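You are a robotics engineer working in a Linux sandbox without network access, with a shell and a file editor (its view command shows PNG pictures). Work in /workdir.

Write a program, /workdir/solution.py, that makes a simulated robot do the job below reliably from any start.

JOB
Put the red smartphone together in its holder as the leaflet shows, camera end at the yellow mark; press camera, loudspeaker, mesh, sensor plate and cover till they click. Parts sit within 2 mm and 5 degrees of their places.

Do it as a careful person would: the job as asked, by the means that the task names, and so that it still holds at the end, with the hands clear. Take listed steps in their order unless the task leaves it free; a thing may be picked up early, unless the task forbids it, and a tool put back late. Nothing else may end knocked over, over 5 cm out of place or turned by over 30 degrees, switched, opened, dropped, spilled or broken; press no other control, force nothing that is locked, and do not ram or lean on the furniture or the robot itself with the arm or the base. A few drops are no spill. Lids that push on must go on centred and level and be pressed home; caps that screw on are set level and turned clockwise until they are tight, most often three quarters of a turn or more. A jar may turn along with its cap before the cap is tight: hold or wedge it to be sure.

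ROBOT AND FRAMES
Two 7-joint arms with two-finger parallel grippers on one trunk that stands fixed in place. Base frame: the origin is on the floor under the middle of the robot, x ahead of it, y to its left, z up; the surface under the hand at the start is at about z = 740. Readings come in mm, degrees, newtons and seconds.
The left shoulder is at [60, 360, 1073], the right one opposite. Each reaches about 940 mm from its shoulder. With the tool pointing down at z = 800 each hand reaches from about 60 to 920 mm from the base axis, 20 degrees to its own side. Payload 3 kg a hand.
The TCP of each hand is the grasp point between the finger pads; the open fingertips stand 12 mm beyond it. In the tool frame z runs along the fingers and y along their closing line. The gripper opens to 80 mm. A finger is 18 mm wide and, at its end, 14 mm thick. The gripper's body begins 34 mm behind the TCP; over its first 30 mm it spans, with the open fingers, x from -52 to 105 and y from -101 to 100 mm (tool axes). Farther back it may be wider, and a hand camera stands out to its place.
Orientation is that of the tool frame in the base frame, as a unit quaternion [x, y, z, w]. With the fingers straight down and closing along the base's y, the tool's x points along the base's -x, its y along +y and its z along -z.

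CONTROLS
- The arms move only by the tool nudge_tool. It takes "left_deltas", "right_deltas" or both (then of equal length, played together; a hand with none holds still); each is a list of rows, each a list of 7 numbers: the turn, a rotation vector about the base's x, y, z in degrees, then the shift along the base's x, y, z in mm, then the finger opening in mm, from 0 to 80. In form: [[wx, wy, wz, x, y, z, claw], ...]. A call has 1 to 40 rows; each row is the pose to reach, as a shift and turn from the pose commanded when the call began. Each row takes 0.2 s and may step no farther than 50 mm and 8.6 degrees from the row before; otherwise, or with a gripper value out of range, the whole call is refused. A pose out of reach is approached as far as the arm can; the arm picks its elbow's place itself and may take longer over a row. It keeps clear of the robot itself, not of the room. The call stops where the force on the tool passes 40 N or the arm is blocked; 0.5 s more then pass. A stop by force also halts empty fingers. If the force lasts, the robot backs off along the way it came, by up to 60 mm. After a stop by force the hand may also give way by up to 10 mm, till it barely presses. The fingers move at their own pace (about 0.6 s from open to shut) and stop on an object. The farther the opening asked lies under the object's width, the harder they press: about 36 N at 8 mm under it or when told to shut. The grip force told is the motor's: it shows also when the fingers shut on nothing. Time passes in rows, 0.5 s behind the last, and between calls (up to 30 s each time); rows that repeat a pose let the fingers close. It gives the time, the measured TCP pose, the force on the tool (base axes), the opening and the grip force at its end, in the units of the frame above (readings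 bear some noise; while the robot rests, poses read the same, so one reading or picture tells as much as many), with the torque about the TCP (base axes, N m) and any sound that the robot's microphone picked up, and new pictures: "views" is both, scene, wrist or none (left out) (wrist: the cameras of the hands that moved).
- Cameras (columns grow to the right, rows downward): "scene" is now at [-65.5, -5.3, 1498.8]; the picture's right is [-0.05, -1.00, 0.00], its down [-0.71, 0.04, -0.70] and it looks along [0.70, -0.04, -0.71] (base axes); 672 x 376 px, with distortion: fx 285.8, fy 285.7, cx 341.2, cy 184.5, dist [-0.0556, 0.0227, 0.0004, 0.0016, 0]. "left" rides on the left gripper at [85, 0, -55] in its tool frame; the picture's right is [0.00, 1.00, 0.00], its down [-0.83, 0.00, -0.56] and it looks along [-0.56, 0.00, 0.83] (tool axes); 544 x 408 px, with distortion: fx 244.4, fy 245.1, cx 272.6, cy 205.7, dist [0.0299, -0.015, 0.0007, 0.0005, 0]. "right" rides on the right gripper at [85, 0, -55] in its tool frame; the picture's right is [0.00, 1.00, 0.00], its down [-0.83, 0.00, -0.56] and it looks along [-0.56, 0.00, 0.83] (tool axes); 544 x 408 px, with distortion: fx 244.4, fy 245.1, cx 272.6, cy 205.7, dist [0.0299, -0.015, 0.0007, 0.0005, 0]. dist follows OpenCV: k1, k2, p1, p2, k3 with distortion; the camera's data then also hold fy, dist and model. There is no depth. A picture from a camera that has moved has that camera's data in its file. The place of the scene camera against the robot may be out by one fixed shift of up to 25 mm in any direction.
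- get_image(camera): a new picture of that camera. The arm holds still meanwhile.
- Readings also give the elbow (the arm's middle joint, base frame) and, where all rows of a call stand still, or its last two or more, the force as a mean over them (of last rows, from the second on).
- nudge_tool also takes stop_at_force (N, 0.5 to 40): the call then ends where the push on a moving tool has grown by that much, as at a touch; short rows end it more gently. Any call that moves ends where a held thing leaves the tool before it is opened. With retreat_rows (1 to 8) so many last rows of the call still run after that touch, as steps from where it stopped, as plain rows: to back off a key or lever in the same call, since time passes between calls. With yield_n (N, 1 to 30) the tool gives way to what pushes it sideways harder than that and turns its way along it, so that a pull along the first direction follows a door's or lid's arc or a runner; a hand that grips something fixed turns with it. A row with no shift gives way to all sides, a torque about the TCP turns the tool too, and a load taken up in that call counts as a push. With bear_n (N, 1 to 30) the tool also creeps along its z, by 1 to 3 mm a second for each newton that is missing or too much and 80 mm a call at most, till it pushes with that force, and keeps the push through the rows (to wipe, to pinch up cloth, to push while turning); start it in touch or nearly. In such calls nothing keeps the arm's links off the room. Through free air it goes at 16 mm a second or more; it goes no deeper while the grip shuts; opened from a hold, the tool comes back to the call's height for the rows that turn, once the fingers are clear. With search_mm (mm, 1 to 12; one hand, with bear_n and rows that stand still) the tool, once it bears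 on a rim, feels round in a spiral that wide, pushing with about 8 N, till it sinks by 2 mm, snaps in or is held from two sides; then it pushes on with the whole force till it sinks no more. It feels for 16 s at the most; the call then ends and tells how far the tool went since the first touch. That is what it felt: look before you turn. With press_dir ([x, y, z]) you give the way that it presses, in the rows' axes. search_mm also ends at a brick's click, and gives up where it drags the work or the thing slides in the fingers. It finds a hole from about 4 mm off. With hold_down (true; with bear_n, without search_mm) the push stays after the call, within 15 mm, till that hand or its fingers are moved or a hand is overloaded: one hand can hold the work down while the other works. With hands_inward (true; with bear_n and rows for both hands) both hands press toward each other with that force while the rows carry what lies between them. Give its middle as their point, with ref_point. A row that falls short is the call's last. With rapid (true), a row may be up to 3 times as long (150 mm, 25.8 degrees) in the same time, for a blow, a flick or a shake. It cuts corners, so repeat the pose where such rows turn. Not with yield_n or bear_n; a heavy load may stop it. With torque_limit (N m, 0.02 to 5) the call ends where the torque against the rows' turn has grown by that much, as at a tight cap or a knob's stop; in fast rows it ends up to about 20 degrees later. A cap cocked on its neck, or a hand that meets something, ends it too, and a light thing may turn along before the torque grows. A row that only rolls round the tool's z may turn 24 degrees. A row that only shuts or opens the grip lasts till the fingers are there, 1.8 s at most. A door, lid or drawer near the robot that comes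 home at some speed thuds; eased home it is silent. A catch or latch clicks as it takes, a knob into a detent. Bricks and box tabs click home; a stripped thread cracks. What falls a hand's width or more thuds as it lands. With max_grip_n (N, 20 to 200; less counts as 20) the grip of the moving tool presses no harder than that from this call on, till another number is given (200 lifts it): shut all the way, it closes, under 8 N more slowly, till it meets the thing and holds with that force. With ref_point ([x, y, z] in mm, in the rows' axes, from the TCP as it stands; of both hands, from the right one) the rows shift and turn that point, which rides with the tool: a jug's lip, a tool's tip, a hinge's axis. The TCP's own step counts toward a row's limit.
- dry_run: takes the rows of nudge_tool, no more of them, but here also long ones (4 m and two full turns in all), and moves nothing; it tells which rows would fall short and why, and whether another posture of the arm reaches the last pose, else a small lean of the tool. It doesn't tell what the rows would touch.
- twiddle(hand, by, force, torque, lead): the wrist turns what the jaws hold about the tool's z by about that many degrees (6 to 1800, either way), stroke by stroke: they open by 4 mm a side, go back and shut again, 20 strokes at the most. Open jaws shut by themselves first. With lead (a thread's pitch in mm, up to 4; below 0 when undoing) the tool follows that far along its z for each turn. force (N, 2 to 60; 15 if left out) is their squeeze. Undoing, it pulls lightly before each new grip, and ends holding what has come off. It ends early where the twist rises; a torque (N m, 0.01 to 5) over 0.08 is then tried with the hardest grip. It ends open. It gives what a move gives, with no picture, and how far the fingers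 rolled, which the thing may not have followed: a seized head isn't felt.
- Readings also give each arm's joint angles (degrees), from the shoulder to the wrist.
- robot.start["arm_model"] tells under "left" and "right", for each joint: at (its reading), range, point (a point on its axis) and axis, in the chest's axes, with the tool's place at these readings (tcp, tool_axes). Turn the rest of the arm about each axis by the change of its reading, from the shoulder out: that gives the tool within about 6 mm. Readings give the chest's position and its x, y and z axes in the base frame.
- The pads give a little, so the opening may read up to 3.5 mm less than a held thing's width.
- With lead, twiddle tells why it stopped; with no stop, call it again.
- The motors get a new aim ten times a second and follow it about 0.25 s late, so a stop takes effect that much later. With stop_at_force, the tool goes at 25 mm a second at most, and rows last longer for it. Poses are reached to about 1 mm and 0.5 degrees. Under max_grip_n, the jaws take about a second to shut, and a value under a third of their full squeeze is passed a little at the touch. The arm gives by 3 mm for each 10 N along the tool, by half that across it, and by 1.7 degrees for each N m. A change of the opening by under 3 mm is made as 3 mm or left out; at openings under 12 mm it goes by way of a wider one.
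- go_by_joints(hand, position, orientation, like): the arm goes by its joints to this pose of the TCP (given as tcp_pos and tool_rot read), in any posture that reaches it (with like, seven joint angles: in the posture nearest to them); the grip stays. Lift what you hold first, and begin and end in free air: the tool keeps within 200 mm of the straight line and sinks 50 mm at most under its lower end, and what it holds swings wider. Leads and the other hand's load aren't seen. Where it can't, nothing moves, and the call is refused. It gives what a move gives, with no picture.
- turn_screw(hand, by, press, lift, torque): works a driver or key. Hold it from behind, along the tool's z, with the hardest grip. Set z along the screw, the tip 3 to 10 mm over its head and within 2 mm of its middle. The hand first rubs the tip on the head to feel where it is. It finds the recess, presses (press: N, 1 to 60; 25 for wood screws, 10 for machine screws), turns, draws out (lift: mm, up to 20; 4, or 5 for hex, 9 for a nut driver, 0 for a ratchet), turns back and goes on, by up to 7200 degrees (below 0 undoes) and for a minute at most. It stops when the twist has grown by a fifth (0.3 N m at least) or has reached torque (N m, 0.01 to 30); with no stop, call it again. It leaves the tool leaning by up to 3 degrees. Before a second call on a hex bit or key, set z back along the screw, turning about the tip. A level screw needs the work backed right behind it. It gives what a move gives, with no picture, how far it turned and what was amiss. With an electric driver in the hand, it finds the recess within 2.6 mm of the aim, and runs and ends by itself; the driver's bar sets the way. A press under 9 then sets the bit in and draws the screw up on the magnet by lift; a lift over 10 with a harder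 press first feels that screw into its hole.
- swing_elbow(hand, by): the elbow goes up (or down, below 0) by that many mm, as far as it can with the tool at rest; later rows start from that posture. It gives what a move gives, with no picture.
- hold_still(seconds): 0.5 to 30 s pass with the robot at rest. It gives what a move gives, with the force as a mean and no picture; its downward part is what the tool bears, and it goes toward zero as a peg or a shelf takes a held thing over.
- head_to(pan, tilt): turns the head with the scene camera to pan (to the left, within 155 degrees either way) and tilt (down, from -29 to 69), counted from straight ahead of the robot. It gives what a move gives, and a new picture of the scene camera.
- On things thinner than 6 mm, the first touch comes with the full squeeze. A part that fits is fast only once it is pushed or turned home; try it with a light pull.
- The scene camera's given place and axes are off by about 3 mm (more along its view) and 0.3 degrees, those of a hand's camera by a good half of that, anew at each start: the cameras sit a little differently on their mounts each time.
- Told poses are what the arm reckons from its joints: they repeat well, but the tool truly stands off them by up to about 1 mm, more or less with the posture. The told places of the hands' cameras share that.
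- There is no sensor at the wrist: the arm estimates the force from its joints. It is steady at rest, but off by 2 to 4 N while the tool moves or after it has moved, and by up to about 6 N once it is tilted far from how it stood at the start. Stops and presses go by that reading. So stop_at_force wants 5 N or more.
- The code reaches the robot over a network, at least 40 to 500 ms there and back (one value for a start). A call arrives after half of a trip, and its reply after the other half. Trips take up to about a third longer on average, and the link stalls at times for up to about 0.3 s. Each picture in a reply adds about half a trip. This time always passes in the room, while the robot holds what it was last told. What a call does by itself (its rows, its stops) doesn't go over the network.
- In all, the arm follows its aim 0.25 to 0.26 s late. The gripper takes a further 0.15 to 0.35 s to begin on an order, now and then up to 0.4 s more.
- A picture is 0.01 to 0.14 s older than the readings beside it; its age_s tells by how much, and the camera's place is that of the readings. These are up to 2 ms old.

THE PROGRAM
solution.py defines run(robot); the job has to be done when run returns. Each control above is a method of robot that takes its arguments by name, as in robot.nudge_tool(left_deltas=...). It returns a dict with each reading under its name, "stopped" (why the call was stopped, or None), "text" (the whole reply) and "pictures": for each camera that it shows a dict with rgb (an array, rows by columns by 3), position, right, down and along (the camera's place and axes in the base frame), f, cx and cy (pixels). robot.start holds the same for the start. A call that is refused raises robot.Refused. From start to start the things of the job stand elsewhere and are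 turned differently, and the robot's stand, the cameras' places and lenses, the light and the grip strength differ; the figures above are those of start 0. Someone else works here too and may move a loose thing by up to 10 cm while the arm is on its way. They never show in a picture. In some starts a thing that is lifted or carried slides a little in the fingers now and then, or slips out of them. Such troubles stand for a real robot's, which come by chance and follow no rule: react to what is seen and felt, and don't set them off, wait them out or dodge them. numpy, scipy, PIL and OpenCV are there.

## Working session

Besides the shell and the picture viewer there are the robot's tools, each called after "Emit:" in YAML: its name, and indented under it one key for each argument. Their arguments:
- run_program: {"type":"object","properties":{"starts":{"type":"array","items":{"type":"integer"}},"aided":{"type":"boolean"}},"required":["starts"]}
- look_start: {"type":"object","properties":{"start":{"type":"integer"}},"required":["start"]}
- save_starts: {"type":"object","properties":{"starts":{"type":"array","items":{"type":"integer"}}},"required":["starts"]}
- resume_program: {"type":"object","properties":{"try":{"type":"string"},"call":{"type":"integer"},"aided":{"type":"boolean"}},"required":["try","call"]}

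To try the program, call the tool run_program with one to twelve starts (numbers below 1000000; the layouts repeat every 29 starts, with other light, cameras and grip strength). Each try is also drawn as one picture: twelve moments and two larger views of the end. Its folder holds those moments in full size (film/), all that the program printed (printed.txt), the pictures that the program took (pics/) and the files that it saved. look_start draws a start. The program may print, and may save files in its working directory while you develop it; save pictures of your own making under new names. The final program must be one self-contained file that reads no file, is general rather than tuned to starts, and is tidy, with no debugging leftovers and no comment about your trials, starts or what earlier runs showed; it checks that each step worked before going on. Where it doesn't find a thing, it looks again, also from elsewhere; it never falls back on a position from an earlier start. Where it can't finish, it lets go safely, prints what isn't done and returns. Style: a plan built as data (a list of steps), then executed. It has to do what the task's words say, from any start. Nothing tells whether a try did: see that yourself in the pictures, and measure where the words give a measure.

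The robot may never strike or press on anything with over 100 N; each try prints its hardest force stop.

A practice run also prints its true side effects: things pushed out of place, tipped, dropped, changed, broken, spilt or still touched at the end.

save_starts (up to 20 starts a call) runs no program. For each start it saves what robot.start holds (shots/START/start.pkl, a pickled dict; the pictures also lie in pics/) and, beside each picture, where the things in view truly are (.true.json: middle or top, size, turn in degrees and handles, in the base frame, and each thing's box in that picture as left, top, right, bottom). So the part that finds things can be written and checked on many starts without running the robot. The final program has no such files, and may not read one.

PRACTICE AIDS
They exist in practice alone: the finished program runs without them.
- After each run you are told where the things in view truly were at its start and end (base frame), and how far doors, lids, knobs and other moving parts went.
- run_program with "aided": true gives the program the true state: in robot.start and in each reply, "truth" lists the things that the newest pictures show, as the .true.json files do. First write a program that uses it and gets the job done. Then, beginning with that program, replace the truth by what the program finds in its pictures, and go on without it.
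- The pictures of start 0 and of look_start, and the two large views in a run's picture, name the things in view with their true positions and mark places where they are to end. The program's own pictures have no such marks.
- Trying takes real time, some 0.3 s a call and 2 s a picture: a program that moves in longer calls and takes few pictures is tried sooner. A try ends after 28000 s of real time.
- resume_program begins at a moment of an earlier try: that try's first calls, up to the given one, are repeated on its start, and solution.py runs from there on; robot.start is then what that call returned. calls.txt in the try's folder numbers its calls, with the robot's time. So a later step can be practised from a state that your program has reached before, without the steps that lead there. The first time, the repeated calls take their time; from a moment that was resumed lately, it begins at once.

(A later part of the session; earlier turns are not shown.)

```bash
cd /workdir && cat src/d_plan.py src/e_job.py
```

```text
# ---------------------------------------------------------------- the plan

# seat: the part's place on the frame (the frame's own is in the holder).
# across: the fingers take it by its sides, else by its ends.
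# offset: how far off its middle they take it, to clear its neighbours and the holder's brackets.
# height: the fingertips over its foot.  hinge: how far its far edge is tipped up as it is set in.
Step = namedtuple('Step', 'part seat across offset height hinge clicks')
PLAN = [
    Step('frame', (0, 0, 0), True, 0, 0.4, 0, False),
    Step('camera', (-13.7, 52.3, FLOOR), False, 6.7, 2.0, 0, True),
    Step('earpiece', (6.8, 52.3, FLOOR), False, 0, 2.2, 0, False),
    Step('motor', (20.5, 52.3, FLOOR), False, 1.8, 2.8, 7, False),
    Step('loudspeaker', (13.7, -49.6, FLOOR), False, -6.7, 1.8, 0, True),
    Step('mesh', (13.7, -53.75, FLOOR + 4), False, -3, 1.2, 0, True),
    Step('port board', (-13.4, -49.6, FLOOR), False, 6, 1.8, 0, False),
    Step('main board', (0, 32.1, FLOOR), True, 0, 1.6, 0, False),
    Step('sensor plate', (0, 32.1, FLOOR + 3.6), True, 0, -0.8, 0, True),
    Step('battery', (0, -9.7, FLOOR), True, 0, 2.5, 0, False),
    Step('cover', (0, 0, 1.6), True, 0, 4.2, 0, True),
]
COVER = PLAN[-1]
LOOSE_UNDER_COVER = ('earpiece', 'motor', 'port board', 'battery')

LOWEST_EDGE = 8.8           # of a leaning finger, from its middle
LEANS = range(-15, 36, 5)   # about the closing line; below 0 the camera goes down
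SWINGS = (0, -10, 10, -20, 20)
BRACKETS_BEGIN = 39.0       # fingers farther than this from the frame's middle meet the holder's brackets
BACK_OF_BENCH = 170.0       # behind the holder's middle, where the leaflet leans
DETOUR = 100.0              # the cost of laying a part down to take it again
TOPPLE = 36.0               # the lean at which a part that stands on edge falls over
MEETING = np.array([600.0, 0.0, TABLE + 160])   # where a part passes from hand to hand
TRIES = 14

# hold: the fingertips' pose on the part.  swing: how far the closing fingers turn the part.
# direct: the part can be put into its seat, or be righted, like this.
Way = namedtuple('Way', 'cost hold across width swing direct')
# tips: the fingertips' pose as the part is taken.  way: None for a fingertip on its top.
# hinge: None if the part has to be laid down and taken anew.
Grip = namedtuple('Grip', 'arm tips opening way hinge')


@cache
def assembled(steps):
    """The parts of these steps in their seats, as one thing."""
    blocks = [[(colour, np.add(corners, step.seat)) for colour, corners in block]
              for step in PLAN if step in steps for block in MODELS[step.part].blocks]
    return Model(MODELS['frame'].size, blocks)


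@cache
def ways_to_hold(step, model):
    """The ways of taking a part between the fingers, the best first."""
    ways = []
    for across in (True, False):
        width, length = model.size[[0, 1] if across else [1, 0]]
        offsets, low = np.array([0, -0.4, 0.4, -0.8, 0.8, -1, 1]) * min(length / 2 + 2, 48), model.foot + 0.3
        if model.roll == 180:       # by one end, which leaves the other end to the other hand
            useful = product([a * (0.1 * length + FINGER_WIDTH / 2) for a in SIDES if across], [low], [0])
        elif model.roll == 90:      # by both ends, so that a lean of the hand topples it
            useful = product([] if across else [0], [low], (0, -5, -10))
        else:
            spots = offsets[np.abs(offsets) < BRACKETS_BEGIN] if length > 70 else [step.offset]
            useful = product(spots if across == step.across else [], [step.height], LEANS)
        kinds = [(*kind, True) for kind in useful] + list(product(offsets, [low], LEANS, [False]))
        for (offset, height, lean, direct), flip, swing in product(kinds if width < 70 else (), (0, 180), SWINGS):
            height += 0.6 * LOWEST_EDGE * abs(np.sin(np.radians(lean)))    # a mere corner has to reach deeper
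            upright = level((0, offset, height), flip + 90) if across else level((offset, 0, height), flip)
            cost = abs(lean) + 3 * abs(swing) + (0.2 * abs(offset) if direct else DETOUR + 25 * abs(offset) / length)
            cost += 15 * (model.roll == 90 and not flip)    # it would topple onto its face
            ways.append(Way(cost, upright @ move(turn=(0, lean, 0)), across, width, swing, direct))
    return sorted(ways, key=lambda way: way.cost)


def swung(way):
    """A part turned about the upright through the fingertips."""
    pivot = move(way.hold[:3, 3])
    return pivot @ level((0, 0, 0), way.swing) @ inv(pivot)


def hinged(model, angle):
    """A part tipped about its near edge."""
    edge = move((0, model.size[1] / 2, 0))
    return inv(edge) @ move(turn=(angle, 0, 0)) @ edge


def bite(model, pose, tips, across):
    """How far the pads reach down the part's sides, clear of its round corners, at the side where that is less."""
    width, length, height = model.size[[0, 1, 2] if across else [1, 0, 2]]
    spots = np.linspace(-1, 1, 41) * (length / 2 - 2.5)
    edges = [[(a * width / 2, t, height) if across else (t, a * width / 2, height) for t in spots] for a in SIDES]
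    edges = carry(inv(tips) @ pose, edges)
    return np.where(np.abs(edges[..., 0]) < 8, edges[..., 2], 0).max(axis=1).min()


class Obstacles:
    """Upright boxes that the hand and its load have to keep out of."""

    def __init__(self, boxes):
        self.frames = np.array([inv(flattened(box.pose))[:2] for box in boxes])
        self.halves = np.array([box.size / 2 for box in boxes])
        self.tops = np.array([box.pose[2, 3] for box in boxes])[:, None]

    def aside(self, points):
        """How far each point is beside each box."""
        within = self.frames[:, :, :3] @ points.T + self.frames[:, :, 3:]
        return (np.abs(within) - self.halves[:, :, None]).max(axis=1)

    def lift(self, points, ground):
        """How far the points have to rise to pass over the ground and the boxes; below 0 if they may sink."""
        over_boxes = (self.tops - points[:, 2])[self.aside(points) < 0.7]
        return 0.3 + over_boxes.max(initial=ground - points[:, 2].min())

    def clearance(self, points):
        """How far the points keep aside from the boxes that they are not above; 6 mm is plenty."""
        return self.aside(points)[points[:, 2] < self.tops].min(initial=6)


def edge_lift(model, pose):
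    """How far its tilt lifts a thing's edges over its middle, across and along."""
    return np.abs(pose[2, :2]) * model.size[:2] / 2


def flattened(pose, height=None):
    return level((*pose[:2, 3], pose[2, 3] if height is None else height), yaw_of(pose))


def steadied(model, pose):
    """The pose without those tilts that are too slight to be told from none."""
    lean, yaw = lean_and_yaw(pose)
    return level(pose[:3, 3], yaw) @ move(turn=lean * np.r_[edge_lift(model, pose)[::-1] > 0.9, 0])


# ---------------------------------------------------------------- the job

def say(*words):
    pass


class Job:
    """The arms, and what has been seen of the things on the bench."""

    def __init__(self, robot):
        self.robot = robot
        self.arms = [Arm(robot, 'left'), Arm(robot, 'right')]
        self.arm = self.arms[0]     # the arm at work; the other one is parked
        self.holder = None          # the pose of the holder, and of the phone in it
        self.seated = set()         # the steps that are done
        self.upset = set()          # the steps whose part has had a mishap
        self.first_shots = []       # the bench as it was laid out
        self.sightings = {}         # for each step its part's likely places in the last survey
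        self.last_seen = {}
        self.stands = {}            # the blocks on which the parts were laid out
        self.firm_stands = set()    # those of them that were measured closely
        self.failed = []            # moves that did not work on the part as it lies

    # ------------------------------------------------------------ moving

    def park(self, arm):
        self.travel(arm, arm.rest, height=TABLE + 70)

    def by_turns(self):
        return sorted(self.arms, key=lambda arm: arm is not self.arm)

    def travel(self, arm, tips, opening=None, height=None, **options):
        """Up, over and down; a wide turn is made well away from the leaflet."""
        if arm is not self.arm:
            self.park(self.arm)
            self.arm = arm
        way, stations = gap_between(arm.aim, tips), [arm.aim, tips]
        turning = np.linalg.norm(way[3:]) > 30
        if turning:
            back = self.holder[:3, 1]
            stations[1:1] = [arm.drawn_in(move(-back * max(0, (pose[:3, 3] - self.holder[:3, 3]) @ back - 40)) @ pose)
                             for pose in stations]
        height = height or (TRAVEL if turning or np.linalg.norm(way[:3]) > 80 else HOVER)
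        span = max(arm.gap, opening or 0)
        arm.go(*[arm.clear(pose, span, height) for pose in stations], tips, opening=opening, **options)

    def look(self, arm, tips, **options):
        self.travel(arm, tips, views='wrist', **options)
        return arm.shot()

    def overhead(self, arm, tips, model, pose, opening):
        """The hand, turned as at tips, with its camera over a thing; it leans toward the shoulder where it must."""
        turn = move(turn=turn_of(tips))
        ahead = 65 - np.abs(pose[:3, :3].T @ tips[:3, 0]) @ model.size / 2
        home = np.cross([0, 0, 1], arm.shoulder - pose[:3, 3])
        for lean in range(0, 36, 3):
            view = move(pose[:3, 3], lean * home / np.linalg.norm(home)) @ turn @ move((ahead, 0, 24))
            view = arm.clear(view, opening, HOVER + 4)
            if arm.reaches(view):
                return view
        return arm.clear(raised(tips, 40), opening, HOVER)

    # ------------------------------------------------------------ the holder and the phone in it

    def find_holder(self):
        model, height = MODELS['holder'], TABLE + HOLDER_TOP
        pictures = self.robot.start['pictures']
        for pan in (0, 25, -25, None):
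            shot = Shot(pictures['scene'], told_camera(pictures['scene']))
            for lead in spot([(shot, (680, 0))], model, height, 330):
                if lead.score > 0.2 and self.confirm_holder(lead.pose):
                    return
            if pan is not None:
                self.park(self.arm)
                pictures = self.robot.head_to(pan=pan, tilt=45)['pictures']
        raise Impasse('the holder was not found')

    def confirm_holder(self, guess):
        model = MODELS['holder']
        arm = min(self.arms, key=lambda arm: np.linalg.norm(arm.shoulder - guess[:3, 3]))
        shot = self.look(arm, arm.drawn_in(level(guess[:3, 3] + (-60, 0, 130))))
        near = spot([(shot, guess[:2, 3])], model, guess[2, 3], 50, detail=3)
        if near[0].score < 0.25:
            return False
        ends = [fit([shot], model, near[0].pose @ level((0, 0, 0), flip), [5, 5, 0, 0, 0, 5], blurs=ROUGH)
                for flip in (0, 180)]
        say('holder', near[0].score, [(desc(end.pose), round(end.score, 2)) for end in ends])
        self.holder = max(ends, key=lambda end: end.score).pose
        return True

    def calibrate(self, arm):
        """Set the hand camera right by its own fingers, then measure the holder with it."""
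        shots = [self.look(arm, level(self.holder[:3, 3] + (-back, 0.3 * arm.shoulder[1], 133)), opening=80)
                 for back in (130, 60)]
        self.see_phone(arm.calibrate(shots), [])

    def over_holder(self, pose, margin=0):
        return bool((np.abs(carry(inv(self.holder), pose[:3, 3])[:2]) < MODELS['holder'].size[:2] / 2 + margin).all())

    def seat(self, step):
        return self.holder @ move(step.seat)

    def on_bench(self, pose):
        return carry(inv(self.holder), pose[:3, 3])[1] < BACK_OF_BENCH

    def at_seat(self, step, thing):
        off = gap_between(self.seat(step), thing.pose)
        return not thing.model.roll and np.abs(off[:3]).max() < 4 and abs(off[5]) < 12

    def sits(self, step, thing):
        off = gap_between(self.seat(step), thing.pose)
        proud = off[2] + edge_lift(*thing).sum()
        if self.at_seat(step, thing): say('  SITS?', off, 'proud', round(proud, 2))
        return (self.at_seat(step, thing) and np.abs(off[:2]).max() < 1.4 and abs(off[5]) < 3.5
                and proud < (2.8 if step.clicks else 1.45))

    def phone(self):
        """The holder and what has been put into it, lowest first."""
        return [Thing(MODELS['holder'], self.holder)] + [
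            Thing(MODELS[step.part], self.seat(step)) for step in PLAN if step in self.seated]

    def see_phone(self, shots, in_front):
        """Measure the phone anew; where it is missing or hidden, its holder stands for it."""
        holder, *parts = self.phone()
        if parts and not any(model is MODELS[COVER.part] for model, _ in in_front):
            model, behind, before = assembled(frozenset(self.seated)), [holder], in_front
        else:
            model, behind, before = holder.model, [], parts + in_front
        self.holder = fit(shots, model, self.holder, [2, 2, 1, 0, 0, 2], behind, before, blurs=QUICK).pose
        say('  phone', len(behind), desc(self.holder))

    # ------------------------------------------------------------ finding a part

    def loose(self, but=None):
        """The parts that still lie about, where they were sighted."""
        return [Thing(MODELS[step.part], self.sightings[step][0])
                for step in PLAN if step is not but and step not in self.seated and self.sightings[step]]

    def survey(self, turn=0):
        """Picture the bench from a raster of places, each turn from other ones, and look for all loose parts."""
        shift_x, shift_y, height, lean = [(0, 0, 133, 0), (-60, 60, 100, -15), (50, -50, 110, 0)][turn % 3]
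        views = []
        for arm in self.by_turns():
            for x, y in ((90, -130), (230, -130), (230, 0), (90, 0)):
                place = (-np.sign(arm.shoulder[1]) * (x + shift_x), y + shift_y, height)
                tips = arm.drawn_in(self.holder @ level(place, 90) @ move(turn=(0, lean, 0)))
                if arm.reaches(tips):
                    views.append((self.look(arm, tips, opening=80), carry(tips, (15, 0, -height))))
        leads = []
        for step in (step for step in PLAN if step not in self.seated):
            model, height = MODELS[step.part], TABLE + PLINTH_TOP * (step is not COVER)
            spotted = spot(views, model, height, 120 + model.size[1] / 2)
            for pose, score, shot in spotted:
                if score > max(0.2, 0.6 * spotted[0].score) and self.on_bench(pose):
                    pose, score = fit([shot], model, pose, [3, 3, 0, 0, 0, 8], blurs=ROUGH[2:-1])
                    leads += [(score - 0.3 * self.over_holder(pose), step, pose)] * int(score > 0.2)
        self.sightings = {step: [] for step in PLAN}
        for _, step, pose in sorted(leads, key=lambda lead: -lead[0]):
< truncated lines 293-475 >
...            if arm.reaches(tips):
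                    return Grip(arm, tips, 0, None, None)
        return None

    def pinch(self, step, thing, limit=np.inf):
        """The cheapest grip that is free of obstacles and within reach, at best at the part's seat too."""
        (model, pose), best = thing, None
        obstacles, lowest = self.obstacles(step, pose), carry(pose, underside(model))[:, 2].min()
        stances = [pose] + [flattened(pose, lowest - model.foot)] * int(tilt_of(pose) > 4)  # the hand may stay level
        for way, arm, stance in product(ways_to_hold(step, model), self.arms, stances):
            if way.cost >= limit:
                break
            if way.direct and stance is not pose:
                continue
            for cost, grip in self.grips(step, thing, way, arm, stance, obstacles, min(lowest, TABLE + MAT_TOP + 1)):
                if cost < limit and all(np.abs(gap_between(grip.tips, other)).max() > 3 for other in self.failed):
                    best, limit = grip, cost
        return best

    def grips(self, step, thing, way, arm, stance, obstacles, ground):
        """One way of holding a part, with a wide and a narrow opening, each with its cost."""
        model, squared = thing.model, stance @ swung(way)
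        planned = way.direct and not way.swing and self.at_seat(step, thing)    # the plan has left room for this grip

        def least_hinge(place, start):
            angles = [0] if way.across or model.roll else range(start, 11, 2)
            return next((angle for angle in angles if arm.reaches(place @ hinged(model, angle) @ way.hold)), None)

        if (tipped := least_hinge(squared, step.hinge * planned)) is None:
            return
        if way.swing and obstacles.clearance(carry(raised(squared, 2), underside(model))) < 0:
            return
        squared = squared @ hinged(model, tipped)
        tips, askew = squared @ way.hold, np.radians(abs(way.swing))
        hinge = None if not way.direct else 0 if model.roll else least_hinge(self.seat(step), step.hinge)
        cost = way.cost + self.awkwardness(arm, tips) + (DETOUR * way.direct if hinge is None else 0.7 * hinge)
        if planned:
            yield cost + 0.5 * tipped, Grip(arm, tips, way.width + 5, way, hinge)
            return
        for room in (7, 2.5):
            opening = min(80, round(way.width / np.cos(askew) + FINGER_WIDTH * np.tan(askew) + 2 * room))
            points = carry(tips, hand_points(opening, room))
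            lift = max(obstacles.lift(points, ground), -way.width * np.sin(np.radians(tipped)))
            depth = bite(model, thing.pose @ swung(way), raised(tips, lift), way.across)
            risk = (6 - obstacles.clearance(points + (0, 0, lift))) ** 2 + 300 * max(0, 1.75 - depth) + 3 * max(0, lift)
            if depth > 1:
                taken = way._replace(hold=inv(squared) @ raised(tips, lift))
                yield cost + 2 * tipped + 5 * (room < 7) + risk, Grip(arm, raised(tips, lift), opening, taken, hinge)

    # ------------------------------------------------------------ handling

    def in_hand(self, step, arm, shot, behind):
        """Measure the part in the fingers; they centre it and square it, but it may ride up or tip between them."""
        model, held = arm.load
        spread = [0.2, 0, 1.5, 2, 0, 0] if step.across else [0, 0.2, 1.5, 0, 2, 0]
        found = fit([shot], model, shot.tips @ held, spread, behind, held=True)
        if step.across and found.score < 0.45:  # a wide part's perspective tells whether it has slid along the pads
            start = best_of([shot], model, lengthwise(shot.tips @ held), behind, held=True)
            slid = fit([shot], model, start, [0.2, 3, 1.5, 2, 0, 0], behind, held=True)
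            found = slid if slid.score > found.score + 0.12 else found
        say('  held', gap_between(shot.tips @ held, found.pose), round(found.score, 2))
        arm.load = Thing(model, inv(shot.tips) @ found.pose)

    def pick(self, step, thing, grip):
        arm, tips, way = grip.arm, grip.tips, grip.way
        self.failed.append(tips)
        self.travel(arm, arm.clear(tips, grip.opening, HOVER), opening=grip.opening, rest=2)
        if not arm.settle(tips, (0.7, 0.7, 0.3)):
            say('  held up', gap_between(arm.tips, tips), bite(thing.model, thing.pose @ swung(way), arm.tips, way.across))
            if bite(thing.model, thing.pose @ swung(way), arm.tips, way.across) < 1.2:
                raise Trouble('the fingers did not get down beside it')
            arm.go(raised(arm.tips, 0.3))
        miss = gap_between(arm.tips, tips)
        say('  at grip', arm.side, desc(way.hold), way.swing, round(grip.opening), grip.hinge, miss)
        arm.grip(0, max_grip_n=20, views='wrist')
        say('  gap', arm.gap)
        if not 0.8 * way.width - 3 < arm.gap < way.width + 2:
            raise Trouble(f'the fingers closed to {arm.gap:.1f} mm on it')
        arm.load = Thing(thing.model, move((miss[0], 0, miss[2]), (0, miss[4], 0)) @ inv(way.hold))
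        if grip.hinge is not None and not thing.model.roll:
            self.in_hand(step, arm, arm.shot(), self.phone() if self.over_holder(thing.pose) else [])
        arm.go(raised(arm.aim, 6), step=3)
        self.begin_afresh()

    def let_go(self, step, arm, room=5):
        """Open, wider if the fingers still press on something, and rise."""
        if arm.load:
            place = arm.tips @ arm.load.pose
            self.last_seen[step] = Thing(arm.load.model, flattened(place, min(place[2, 3], TABLE + 15) - 1))
        for _ in range(3):
            arm.grip(arm.gap + room)
            if arm.squeeze < 4:
                break
        arm.load = None
        arm.go(arm.clear(raised(arm.aim, 6), arm.gap, HOVER), step=10)

    def set_down(self, step, arm):
        """Lower whatever the fingers hold till it is borne, and let go."""
        if arm.load:
            arm.grip(0)
            with suppress(Trouble):
                if tilt_of(arm.aim) > 45:
                    arm.go(flattened(arm.aim))
                if arm.gap > 2:
                    arm.play(arm.line(arm.aim, raised(arm.aim, TABLE - arm.aim[2, 3]), 2.0), stop_at_force=6)
        self.let_go(step, arm, 10)

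    def place(self, step, grip):
        arm, model = grip.arm, MODELS[step.part]

        def goal():
            """Fingers that reach deeper than planned let the part go from higher up."""
            lowest = carry(inv(arm.load.pose), [(a * LOWEST_EDGE, 0, 0) for a in SIDES])[:, 2].min()
            tips = self.seat(step) @ hinged(model, grip.hinge) @ inv(arm.load.pose)
            return raised(tips, max(0, step.height - lowest))

        gap = arm.gap
        shot = self.look(arm, raised(goal(), 11 if model.size[1] > 100 else 7))
        if abs(arm.gap - gap) > 2:
            raise Trouble('it slipped in the fingers')
        self.see_phone([shot], [(model, shot.tips @ arm.load.pose)])
        self.in_hand(step, arm, shot, self.phone())
        self.see_phone([shot], [(model, shot.tips @ arm.load.pose)])
        if arm.settle(raised(goal(), 3.5), (0.3, 0.3, 0.6)):
            arm.settle(raised(goal(), 0.5), (0.3, 0.3, 0.6))
        say('  placed', arm.reply['stopped'], gap_between(self.seat(step) @ hinged(model, grip.hinge), arm.tips @ arm.load.pose))
        self.let_go(step, arm, 14 if step.across else 5)
        self.last_seen[step] = Thing(model, self.seat(step))

    def lay_aside(self, step, arm, lean=0):
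        """Lay a part on an empty stand or before the holder, where it can be taken with a better grip."""
        model, held = arm.load
        empty = [self.stands[other] for other in PLAN
                 if other in self.firm_stands and (other is step or other in self.seated) and step not in self.upset]
        places = [stand.pose for stand in empty if (stand.size > np.minimum(model.size[:2] + 8, (40, 90))).all()]
        places += [self.holder @ move((side, -back - model.size[1] / 2, -HOLDER_TOP))
                   for back in (115, 150, 185) for side in (0, -45, 45)]
        for place, turn in product(places, (0, 180, 90, -90)):
            place = place @ level((0, 0, -model.foot), turn)
            goal = arm.clear(place @ inv(held) @ move(turn=(0, lean, 0)), arm.gap, place[2, 3] + model.foot)
            hand, part = carry(goal, hand_points(round(arm.gap) + 14)), carry(raised(place, 3), underside(model))
            if arm.reaches(goal) and self.obstacles(step, place).clearance(np.vstack([hand, part])) > 5:
                if model.roll or self.pinch(step, self.facing(model, place), 0.7 * DETOUR):
                    break
        else:
            raise Trouble('there is no place to lay it down')
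        say('  aside', desc(place))
        self.travel(arm, raised(goal, 8))
        self.set_down(step, arm)

    def hand_over(self, step, giver):
        """Right an overturned part: the other hand takes it from the opposite side."""
        taker = next(arm for arm in self.arms if arm is not giver)
        model, held = giver.load
        middle, side = carry(held, (0, 0, model.size[2] / 2)), np.sign(giver.shoulder[1])
        offer = move(MEETING, (-90 * side, 0, 0))
        accept = offer @ move((2 * middle[0], 0, middle[2] + 4), (180, 0, 0))
        giver.go(giver.clear(giver.aim, giver.gap, TRAVEL), move(MEETING + (0, 60 * side, 0)), offer)
        approach = [move(MEETING - (0, 150 * side, 0)), accept @ move((0, 0, 40))]
        taker.go(*approach, opening=giver.gap + 20)
        taker.go(accept, step=5, stop_at_force=12)
        taker.grip(0, max_grip_n=20)
        say('  handed', giver.gap, taker.gap)
        if abs(taker.gap - giver.gap) > 3:
            taker.grip(giver.gap + 20)
            taker.go(*reversed(approach), taker.rest)
            raise Trouble('the other hand did not get hold of it')
        giver.grip(giver.gap + 20)
        giver.load, taker.load = None, Thing(MODELS[step.part], inv(accept) @ offer @ held @ model.upright)
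        giver.go(offer @ move((0, 0, 60)))
        self.travel(taker, move(MEETING))

    def touch_down(self, grip):
        self.travel(grip.arm, raised(grip.tips, 10), opening=0, rest=3)
        grip.arm.go(raised(grip.tips, 3))

    def drag(self, step, thing, grip):
        """Draw a part along under a fingertip, toward a place where it can be gripped."""
        arm, (model, pose) = grip.arm, thing
        obstacles, points = self.obstacles(step, pose), carry(pose, underside(model)) + (0, 0, 1)
        flat, room = flattened(pose, points[:, 2].min() - 1 - model.foot), min(0.5, obstacles.clearance(points))
        for length, turn in product((10, 25, 45, 80), (0, -30, 30, -60, 60, -90, 90, -135, 135, 180)):
            shift = carry(level((0, 0, 0), heading(arm.shoulder - pose[:3, 3]) + turn), (length, 0, 0))
            swept = np.vstack([points + share * shift for share in (0.25, 0.5, 0.75, 1)])
            tried = any(np.linalg.norm(shift - other[:3, 3]) < 1 for other in self.failed)
            if not tried and obstacles.clearance(swept) >= room and self.pinch(step, Thing(model, move(shift) @ flat)):
                break
        else:
            raise Impasse(f'the {step.part} cannot be gripped where it lies')
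        say('  drag', shift)
        self.failed.append(move(shift))
        self.touch_down(grip)
        arm.play([arm.aim] * 4 + arm.line(arm.aim, move(1.3 * shift) @ arm.aim, 4), bear_n=6, press_dir=[0, 0, -1])
        self.last_seen[step] = Thing(model, move(shift) @ flat)
        arm.go(raised(arm.tips, 15), step=8)

    def press(self, step):
        """Press on the part with shut fingers till it clicks."""
        if not (grip := self.poke(carry(self.seat(step), (0, 0, MODELS[step.part].top)))):
            raise Impasse(f'the {step.part} is too far away to be pressed')
        self.touch_down(grip)
        for force in (22, 30):
            grip.arm.play([grip.arm.aim] * 10, bear_n=force, press_dir=[0, 0, -1])
            say('  pressed', force, grip.arm.reply['text'].partition('heard')[2][:10], gap_between(grip.tips, grip.arm.tips))
            if grip.arm.heard_click:
                break
        grip.arm.go(raised(grip.tips, 12), step=8)

    # ------------------------------------------------------------ the steps

    def look_over(self):
        """See that the parts which merely lie in the frame are still in their places."""
        for step in PLAN:
            if step.part in LOOSE_UNDER_COVER:
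                self.seated.remove(step)
                self.last_seen[step] = Thing(MODELS[step.part], self.seat(step))
                self.do(step)

    def attempt(self, step):
        """Look at the part and do the next thing that it needs; True once it is in its place."""
        thing = self.find(step)
        if self.sits(step, thing):
            if step.clicks:
                self.press(step)
            if not step.clicks or any(arm.heard_click for arm in self.arms):
                return True
        if not (grip := self.choose(step, Thing(thing.model, steadied(*thing)))):
            raise Impasse(f'the {step.part} is out of reach')
        if not grip.way:
            self.drag(step, thing, grip)
            return False
        self.pick(step, thing, grip)
        if grip.hinge is None or (step is COVER and self.over_holder(thing.pose)):
            self.lay_aside(step, grip.arm)
        elif thing.model.roll == 90:
            self.lay_aside(step, grip.arm, TOPPLE - lean_and_yaw(grip.way.hold)[0][1])
        elif thing.model.roll == 180:
            self.hand_over(step, grip.arm)
            self.lay_aside(step, self.arm)
        else:
            self.place(step, grip)
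        return False

    def begin_afresh(self):
        self.failed = []
        for arm in self.arms:
            arm.heard_click = False

    def do(self, step):
        self.begin_afresh()
        for _ in range(TRIES):
            try:
                if self.attempt(step):
                    self.seated.add(step)
                    return
            except Trouble as trouble:
                print(f'{step.part}: {trouble}; trying again')
                self.upset.add(step)
                for arm in self.arms:
                    if arm.load or arm is self.arm:
                        with suppress(Trouble):
                            self.set_down(step, arm)
        raise Impasse(f'the {step.part} could not be seated')


def run(robot):
    job = Job(robot)
    try:
        for arm in job.arms:
            arm.go(arm.rest)
        job.find_holder()
        for arm in job.arms:
            job.calibrate(arm)
        job.get_to_know_bench()
        for step in PLAN:
            if step is COVER:
                job.look_over()
            job.do(step)
            print(f'{step.part}: in its place')
    except (Trouble, Impasse) as reason:
        print(f"Stopped: {reason}. Not done: {', '.join(step.part for step in PLAN if step not in job.seated)}.")
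    with suppress(Trouble):
        job.park(job.arm)
```

```bash
cd /workdir && sed -n 155,350p src/e_job.py
```

```text
            for pose, score, shot in spotted:
                if score > max(0.2, 0.6 * spotted[0].score) and self.on_bench(pose):
                    pose, score = fit([shot], model, pose, [3, 3, 0, 0, 0, 8], blurs=ROUGH[2:-1])
                    leads += [(score - 0.3 * self.over_holder(pose), step, pose)] * int(score > 0.2)
        self.sightings = {step: [] for step in PLAN}
        for _, step, pose in sorted(leads, key=lambda lead: -lead[0]):
            taken = self.sightings[step] + [thing.pose for thing in self.loose(but=COVER)]
            if all(np.linalg.norm(pose[:2, 3] - other[:2, 3]) > 15 for other in taken):
                self.sightings[step].append(pose)
                if len(self.sightings[step]) < 3: say('  sighted', step.part, desc(pose)[[0, 1, 5]].round(), round(_, 2))
        return [shot for shot, _ in views]

    def get_to_know_bench(self):
        self.first_shots = self.survey()
        for step, poses in self.sightings.items():
            if poses:
                self.last_seen[step] = Thing(MODELS[step.part], poses[0])
            if poses and step is not COVER:
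                self.stands[step] = Box(poses[0], 0.8 * MODELS[step.part].size[:2] + 4)

    def changes(self, step, shots):
        """Places where something new has turned up since the first survey, the plainest first."""
        found = []
        for shot in shots:
            earlier = min(self.first_shots, key=lambda other: np.linalg.norm(other.camera - shot.camera))
            for lead in surprises(shot, earlier, self.phone() + self.loose(step), TABLE + 5):
                ray = shot.camera[:3, 3] - lead.pose[:3, 3]
                higher = move(ray / ray[2] * HOLDER_TOP) @ lead.pose
                found.append(Fit(higher, 0.7 * lead.score) if self.over_holder(higher) else lead)
        places = []
        for pose, _ in sorted(found, key=lambda lead: -lead.score):
            if self.on_bench(pose) and all(np.linalg.norm(pose[:2, 3] - other[:2, 3]) > 20 for other in places):
                places.append(level(pose[:3, 3], yaw_of(self.holder)))
                say('  change', desc(pose)[:3].round(), round(_, 2))
        return places

    def leads(self, step):
        """How a part may lie, the likeliest first; the bench is pictured anew when the guesses run out."""
        if step in self.last_seen:
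            yield self.last_seen[step]
        self.upset.add(step)
        for turn in range(4):
            changes, sightings = self.changes(step, self.survey(turn)), self.sightings[step]
            for pose in changes[:1] + sightings[:1] + changes[1:6] + sightings[1:turn + 2] + [self.seat(step)]:
                yield Thing(MODELS[step.part], pose)

    def find(self, step):
        """The part as it lies; a small one has many look-alikes, so at first it has to match well."""
        for misses, guess in enumerate(self.leads(step)):
            say('lead', desc(guess.pose), 0)
            least = max(0.36, 0.42 - 0.005 * misses) if guess.model.small else 0.2
            if (thing := self.examine(step, self.facing(*guess), least)):
                self.last_seen[step] = thing
                return thing
        raise Impasse(f'the {step.part} was not found')

    def scenery(self, step, shot, place):
        """The known things round a place, lowest first; a lost part must not be mistaken for one of them."""
        things = self.phone() if self.over_holder(place, 40) else []
        for model, pose in self.loose(step) if step in self.upset else ():
            if np.linalg.norm(pose[:2, 3] - place[:2, 3]) < 25 + model.size.max() / 2:
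                found = fit([shot], model, pose, [3, 3, 3, 0, 0, 6], blurs=ROUGH)
                things += [Thing(model, found.pose)] * int(found.score > 0.35)
        return things

    def postures(self, step):
        """The part's model; after a mishap a small part may also lie on its back or on its side."""
        model = MODELS[step.part]
        return [model, model.rolled(180), model.rolled(90)] if step in self.upset and model.small else [model]

    def recognise(self, step, shot, guess):
        """The posture and pose that best suit the picture near the guess, and their score."""
        found, behind = [(0, None)], self.scenery(step, shot, guess.pose)

        def consider(model, start, spread):
            pose, score = fit([shot], model, start, spread, behind, blurs=ROUGH)
            say('  spot', model.roll, desc(pose), round(score, 2))
            found.append((score - 0.02 * bool(model.roll), Thing(model, pose)))

        def best():
            return max(found, key=lambda one: one[0])

        consider(*guess, [3, 3, 0, 4, 4, 8])
        for n, height in enumerate((guess.pose[2, 3], TABLE + MAT_TOP, TABLE + 17)):
            if best()[0] > 0.55 and (n > 0 or self.at_seat(step, guess)):
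                break
            wide = n > 0 and step in self.upset and guess.model.small   # it may have bounced away
            for model in self.postures(step):
                leads = spot([(shot, guess.pose[:2, 3])], model, height, 60 if wide else 25, detail=2, count=1 + wide)
                for lead, flip in product(leads, (0,) if model.symmetric else (0, 180)):
                    consider(model, lead.pose @ level((0, 0, 0), flip), [3, 3, 3, 6, 6, 8])
        return best()

    def facing(self, model, pose):
        """The part; of a symmetric one's two poses, the one that is turned more like its seat."""
        backward = model.symmetric and abs(wrap(yaw_of(pose) - yaw_of(self.holder))) > 100
        return Thing(model, pose @ level((0, 0, 0), 180 * backward))

    def examine(self, step, thing, least):
        """Measure a part from above and from the side, with the hand that is to take it; None if it is not there."""
        if not (grip := self.choose(step, thing)):
            return None
        above = seen = None
        for _ in range(3):
            arm, tips, wide = grip.arm, grip.tips, min(80, (grip.way.width if grip.way else 50) + 30)
            shot = self.look(arm, self.overhead(arm, tips, *thing, wide), opening=wide)
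            if self.over_holder(thing.pose):
                self.see_phone([shot], [thing])
            score, found = self.recognise(step, shot, Thing(thing.model, flattened(thing.pose)))
            say('  above', arm.side, found and found.model.roll, found and desc(found.pose), round(score, 2))
            if score < least - 0.07:
                break
            above, seen = shot, found
            tips = move(seen.pose[:3, 3] - thing.pose[:3, 3]) @ tips
            thing = self.facing(seen.model, flattened(seen.pose, thing.pose[2, 3]))
            better = self.choose(step, thing) or grip
            if better.arm is arm and (np.abs(gap_between(grip.tips, better.tips))[[0, 1, 5]] < (12, 12, 25)).all():
                break
            grip = better
        if not seen:
            return None
        beside = self.look(arm, arm.drawn_in(arm.clear(move((0, 0, -40)) @ tips, wide, HOVER)))
        score, (model, pose) = self.triangulate(step, above, beside, seen)
        say('  both', model.roll, desc(pose), round(score, 2), 'lift', edge_lift(model, pose).round(2))
        if score < least:
            return None
        thing = self.facing(model, pose)
        if self.at_seat(step, thing):
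            return thing
        thing = Thing(model, steadied(*thing))
        on_stand = tilt_of(thing.pose) < 1 and abs(pose[2, 3] - TABLE - PLINTH_TOP) < 2 and not self.over_holder(pose)
        if on_stand and step is not COVER and step not in self.firm_stands | self.upset:
            self.stands[step] = Box(thing.pose, 0.8 * model.size[:2])
            self.firm_stands.add(step)
        return thing

    def triangulate(self, step, above, beside, thing):
        """The pose that suits both pictures, from one that suits the first, and its score."""
        (model, pose), shots = thing, [above, beside]
        if self.over_holder(pose, 40):
            self.see_phone(shots, [thing])
        behind = self.scenery(step, above, pose)
        top = carry(pose, (0, 0, model.size[2]))
        ray, starts = top - above.camera[:3, 3], [pose]
        if model.roll == 90:    # only the view from the side tells which way it faces
            starts += [level(top - (0, 0, model.size[2]), yaw_of(pose) + flip) for flip in (0, 180)]
        depths = [move(ray / ray[2] * (height - start[2, 3])) @ start
                  for start in starts for height in np.arange(TABLE, TABLE + 28, 1.5)]
        pose, score = fit(shots, model, best_of([beside], model, depths, behind), [2, 2, 2, 8, 8, 5], behind)
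        if not model.small and score < 0.6:     # the ends of a large part can catch on the wrong edges
            start = best_of(shots, model, lengthwise(flattened(pose)), behind)
            other = fit(shots, model, start, [2, 2, 2, 8, 8, 5], behind)
            pose, score = other if other.score > score else (pose, score)
        found = [(score, Thing(model, pose))]
        for other, flip in product(self.postures(step)[:2] if model.roll != 90 else (), (0, 180)):
            if other is not model or (flip and not model.symmetric):
                start = pose @ level((0, 0, 0), flip + 90 * (abs(other.size[0] - model.size[0]) > 0.1))
                turned = fit(shots, other, start, [1, 1, 0, 0, 0, 0], behind, blurs=(0.8, 0))
                say('  turned', other.roll, flip, round(turned.score, 3), 'was', round(score, 3))
                found.append((turned.score, Thing(other, turned.pose)))
        return max(found, key=lambda one: one[0])

    # ------------------------------------------------------------ choosing a grip

    def obstacles(self, step, pose):
        """What the fingers could meet near a part."""
        boxes = [Box(place @ box.pose, box.size) for model, place in self.phone() for box in model.boxes]
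        boxes += [Box(raised(place, model.top + MAT_TOP), model.size[:2] + 4) for model, place in self.loose(step)]
        boxes += [stand for stand in self.stands.values() if np.linalg.norm(stand.pose[:3, 3] - pose[:3, 3]) > 5]
        return Obstacles(boxes)

    def awkwardness(self, arm, tips):
        """A cost for a hand that turns its camera away from the robot, comes near the leaflet or is not at work."""
        points = carry(inv(self.holder) @ tips, hand_points(80))
        beyond = max(0, (points[:, 1] - 0.5 * points[:, 2]).max() - BACK_OF_BENCH)
        turned = abs(wrap(yaw_of(tips) - heading(tips[:3, 3] - arm.shoulder)))
        return 0.5 * beyond + turned / 30 + 3 * (arm is not self.arm)

    def choose(self, step, thing):
        """A grip on the part or, where there is none, a fingertip on its top."""
        return self.pinch(step, thing) or self.poke(carry(thing.pose, (0, 0, thing.model.top)))

    def poke(self, point):
        """Shut fingers on a point; they lean where the arm needs that."""
        for leans in ((0, -8, -15), range(20, 41, 5)):
            for arm, lean in product(self.by_turns(), leans):
                tips = (level(point, yaw_of(self.holder) + (-90 if lean > 0 else 90)) @ move(turn=(0, lean, 0))
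                        @ move((-LOWEST_EDGE * np.sign(lean), 0, 0)))
                if arm.reaches(tips):
                    return Grip(arm, tips, 0, None, None)
        return None

    def pinch(self, step, thing, limit=np.inf):
        """The cheapest grip that is free of obstacles and within reach, at best at the part's seat too."""
        (model, pose), best = thing, None
        obstacles, lowest = self.obstacles(step, pose), carry(pose, underside(model))[:, 2].min()
```

```bash
cd /workdir && grep -n "=====\|!!" runs/032_start107/trace.txt; grep -n "" runs/032_start107/trace.txt | sed -n 145,200p
```

```text
30:#17 ===== frame real 67
46:!! frame: it slipped in the fingers; trying again
57:!! frame: in its place
58:#31 ===== camera real 103
90:!! camera: in its place
91:#53 ===== earpiece real 135
139:!! earpiece: in its place
140:#81 ===== motor real 176
168:!! motor: in its place
169:#94 ===== loudspeaker real 198
201:!! loudspeaker: in its place
202:#113 ===== mesh real 229
231:!! mesh: in its place
232:#135 ===== port board real 258
263:!! port board: in its place
264:#149 ===== main board real 282
297:!! main board: in its place
298:#164 ===== sensor plate real 313
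334:!! sensor plate: the left arm stopped in row 3 (left hand): the held thing left the tool; trying again
364:!! sensor plate: in its place
365:#200 ===== battery real 402
424:!! battery: in its place
425:#221 ===== earpiece real 480
435:#223 ===== motor real 490
506:!! motor: the fingers did not get down beside it; trying again
523:!! motor: the fingers did not get down beside it; trying again
588:!! motor: the fingers did not get down beside it; trying again
670:!! motor: the fingers did not get down beside it; trying again
723:!! motor: the fingers did not get down beside it; trying again
740:!! motor: the fingers did not get down beside it; trying again
777:!! motor: the fingers did not get down beside it; trying again
822:!! motor: the fingers did not get down beside it; trying again
838:#342 ===== port board real 819
849:#344 ===== battery real 826
866:#346 ===== cover real 843
903:!! cover: in its place
904:!! calls 369 real 937
145:#82   above left 0 [ 652.68 -142.34  749.95    0.56   -1.53  -90.08] 0.75
146:#83    [s037] ([653.0, -143.0, 752.0], -91.0, 0, [750.0, 755.0])
147:#83   both 0 [ 652.94 -142.43  749.57    1.61   -0.55  -89.15] 0.7 lift [0.05 0.18]
148:#85   at grip left [ 1.8  0.   2.8  0.   0.  -0. ] 0 27 7 [-0.64 -0.17  0.17 -0.16  0.33  0.37]
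149:#86   gap 11.9
150:#86    [s038] ([653.0, -143.0, 753.0], -91.0, 0, [751.0, 756.0])
151:#86    true-held [ 0.56 -0.1   0.83] tilt 0 exp 0.1
152:#86   held [-0.02 -0.05  1.37  0.    0.4   0.  ] 0.56
153:#88    [s039] ([800.0, 50.0, 767.0], -92.0, 7, [764.0, 771.0])
154:#88   phone 1 [748.24  70.37 752.53   0.     0.   -89.7 ]
155:#88    true-held [ 0.33 -0.35 -1.05] tilt 7 exp 6.8
156:#88   held [ 0.01 -0.01 -0.03 -0.    0.98 -0.  ] 0.52
157:#88   phone 1 [748.24  70.37 752.52   0.     0.   -89.7 ]
158:#90   placed None [ 0.1   0.1   2.33 -0.19 -0.1  -0.11]
159:#92 lead [800.65  50.14 755.52   0.     0.   -89.7 ] 0
160:#93    [s040] ([801.0, 50.0, 758.0], -91.0, 0, [755.0, 760.0])
161:#93   phone 1 [748.58  70.71 752.25   0.     0.   -89.63]
162:#93   spot 0 [800.83  50.5  755.5   -3.77   1.21 -92.07] 0.74
163:#93   above left 0 [800.83  50.5  755.5   -3.77   1.21 -92.07] 0.74
164:#94    [s041] ([801.0, 50.0, 758.0], -91.0, 0, [755.0, 760.0])
165:#94   phone 1 [748.58  70.74 752.9    0.     0.   -89.59]
166:#94   both 0 [800.81  50.72 756.11  -1.83   1.43 -91.97] 0.54 lift [0.13 0.2 ]
167:#94   SITS? [-0.11 -0.22  0.21 -1.8   1.47 -2.36] proud 0.55
168:!! motor: in its place
169:#94 ===== loudspeaker real 198
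170:#94 lead [710.9  -58.11 750.     0.     0.   -85.23] 0
171:#95    [s042] ([712.0, -59.0, 752.0], -85.0, 0, [750.0, 755.0])
172:#95   spot 0 [712.43 -58.23 749.99  -0.53   2.75 -85.01] 0.64
173:#95   spot 0 [712.56 -58.46 749.45   0.21   2.06 -85.06] 0.65
174:#95   spot 0 [712.03 -56.46 754.64  -0.83 -14.31  96.27] 0.0
175:#95   above left 0 [712.56 -58.46 749.45   0.21   2.06 -85.06] 0.65
176:#96    [s043] ([712.0, -59.0, 752.0], -85.0, 0, [750.0, 755.0])
177:#96   turned 0 180 0.069 was 0.724
178:#96   both 0 [712.51 -58.37 749.67   0.48   2.1  -85.03] 0.72 lift [0.44 0.08]
179:#99   at grip left [-6.7  0.   1.8  0.   0.   0. ] 0 32 0 [-0.41  0.26 -0.03  0.01  0.16  0.18]
180:#100   gap 17.3
181:#100    [s044] ([712.0, -59.0, 753.0], -85.0, 4, [750.0, 756.0])
182:#100    true-held [ 0.58 -0.28  0.9 ] tilt 4 exp 0.0
183:#100   held [ 0.   -0.31  1.6   0.    0.64 -0.  ] 0.65
184:#102    [s045] ([699.0, 57.0, 767.0], -89.0, 4, [764.0, 770.0])
185:#102   phone 1 [748.5   70.37 752.36   0.     0.   -89.59]
186:#102    true-held [ 0.08  0.41 -0.4 ] tilt 4 exp 0.5
187:#102   held [ 0.   -0.01 -0.04  0.    0.52  0.  ] 0.69
188:#102   phone 1 [748.5   70.36 752.36   0.     0.   -89.59]
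189:#104   placed None [-0.06 -0.13  2.44 -0.33 -0.3   0.08]
190:#106 lead [699.    56.31 755.36   0.     0.   -89.59] 0
191:#107    [s046] ([699.0, 56.0, 759.0], -89.0, 0, [756.0, 761.0])
192:#107   phone 1 [748.41  70.37 752.74   0.     0.   -89.55]
193:#107   spot 0 [699.16  55.43 755.33  -0.07  -1.46 -89.73] 0.66
194:#107   above left 0 [699.16  55.43 755.33  -0.07  -1.46 -89.73] 0.66
195:#108    [s047] ([699.0, 56.0, 759.0], -89.0, 0, [756.0, 761.0])
196:#108   phone 1 [748.74  70.47 752.16   0.     0.   -89.36]
197:#108   turned 0 180 -0.053 was 0.684
198:#108   both 0 [699.13  55.51 755.63  -0.69  -1.85 -89.92] 0.68 lift [0.39 0.11]
199:#108   SITS? [ 0.7  -0.18  0.47 -0.69 -1.85 -0.58] proud 0.97
200:#111   pressed 22 : snap [ 0.47 -0.36  0.09 -0.23 -0.34 -0.07]
```

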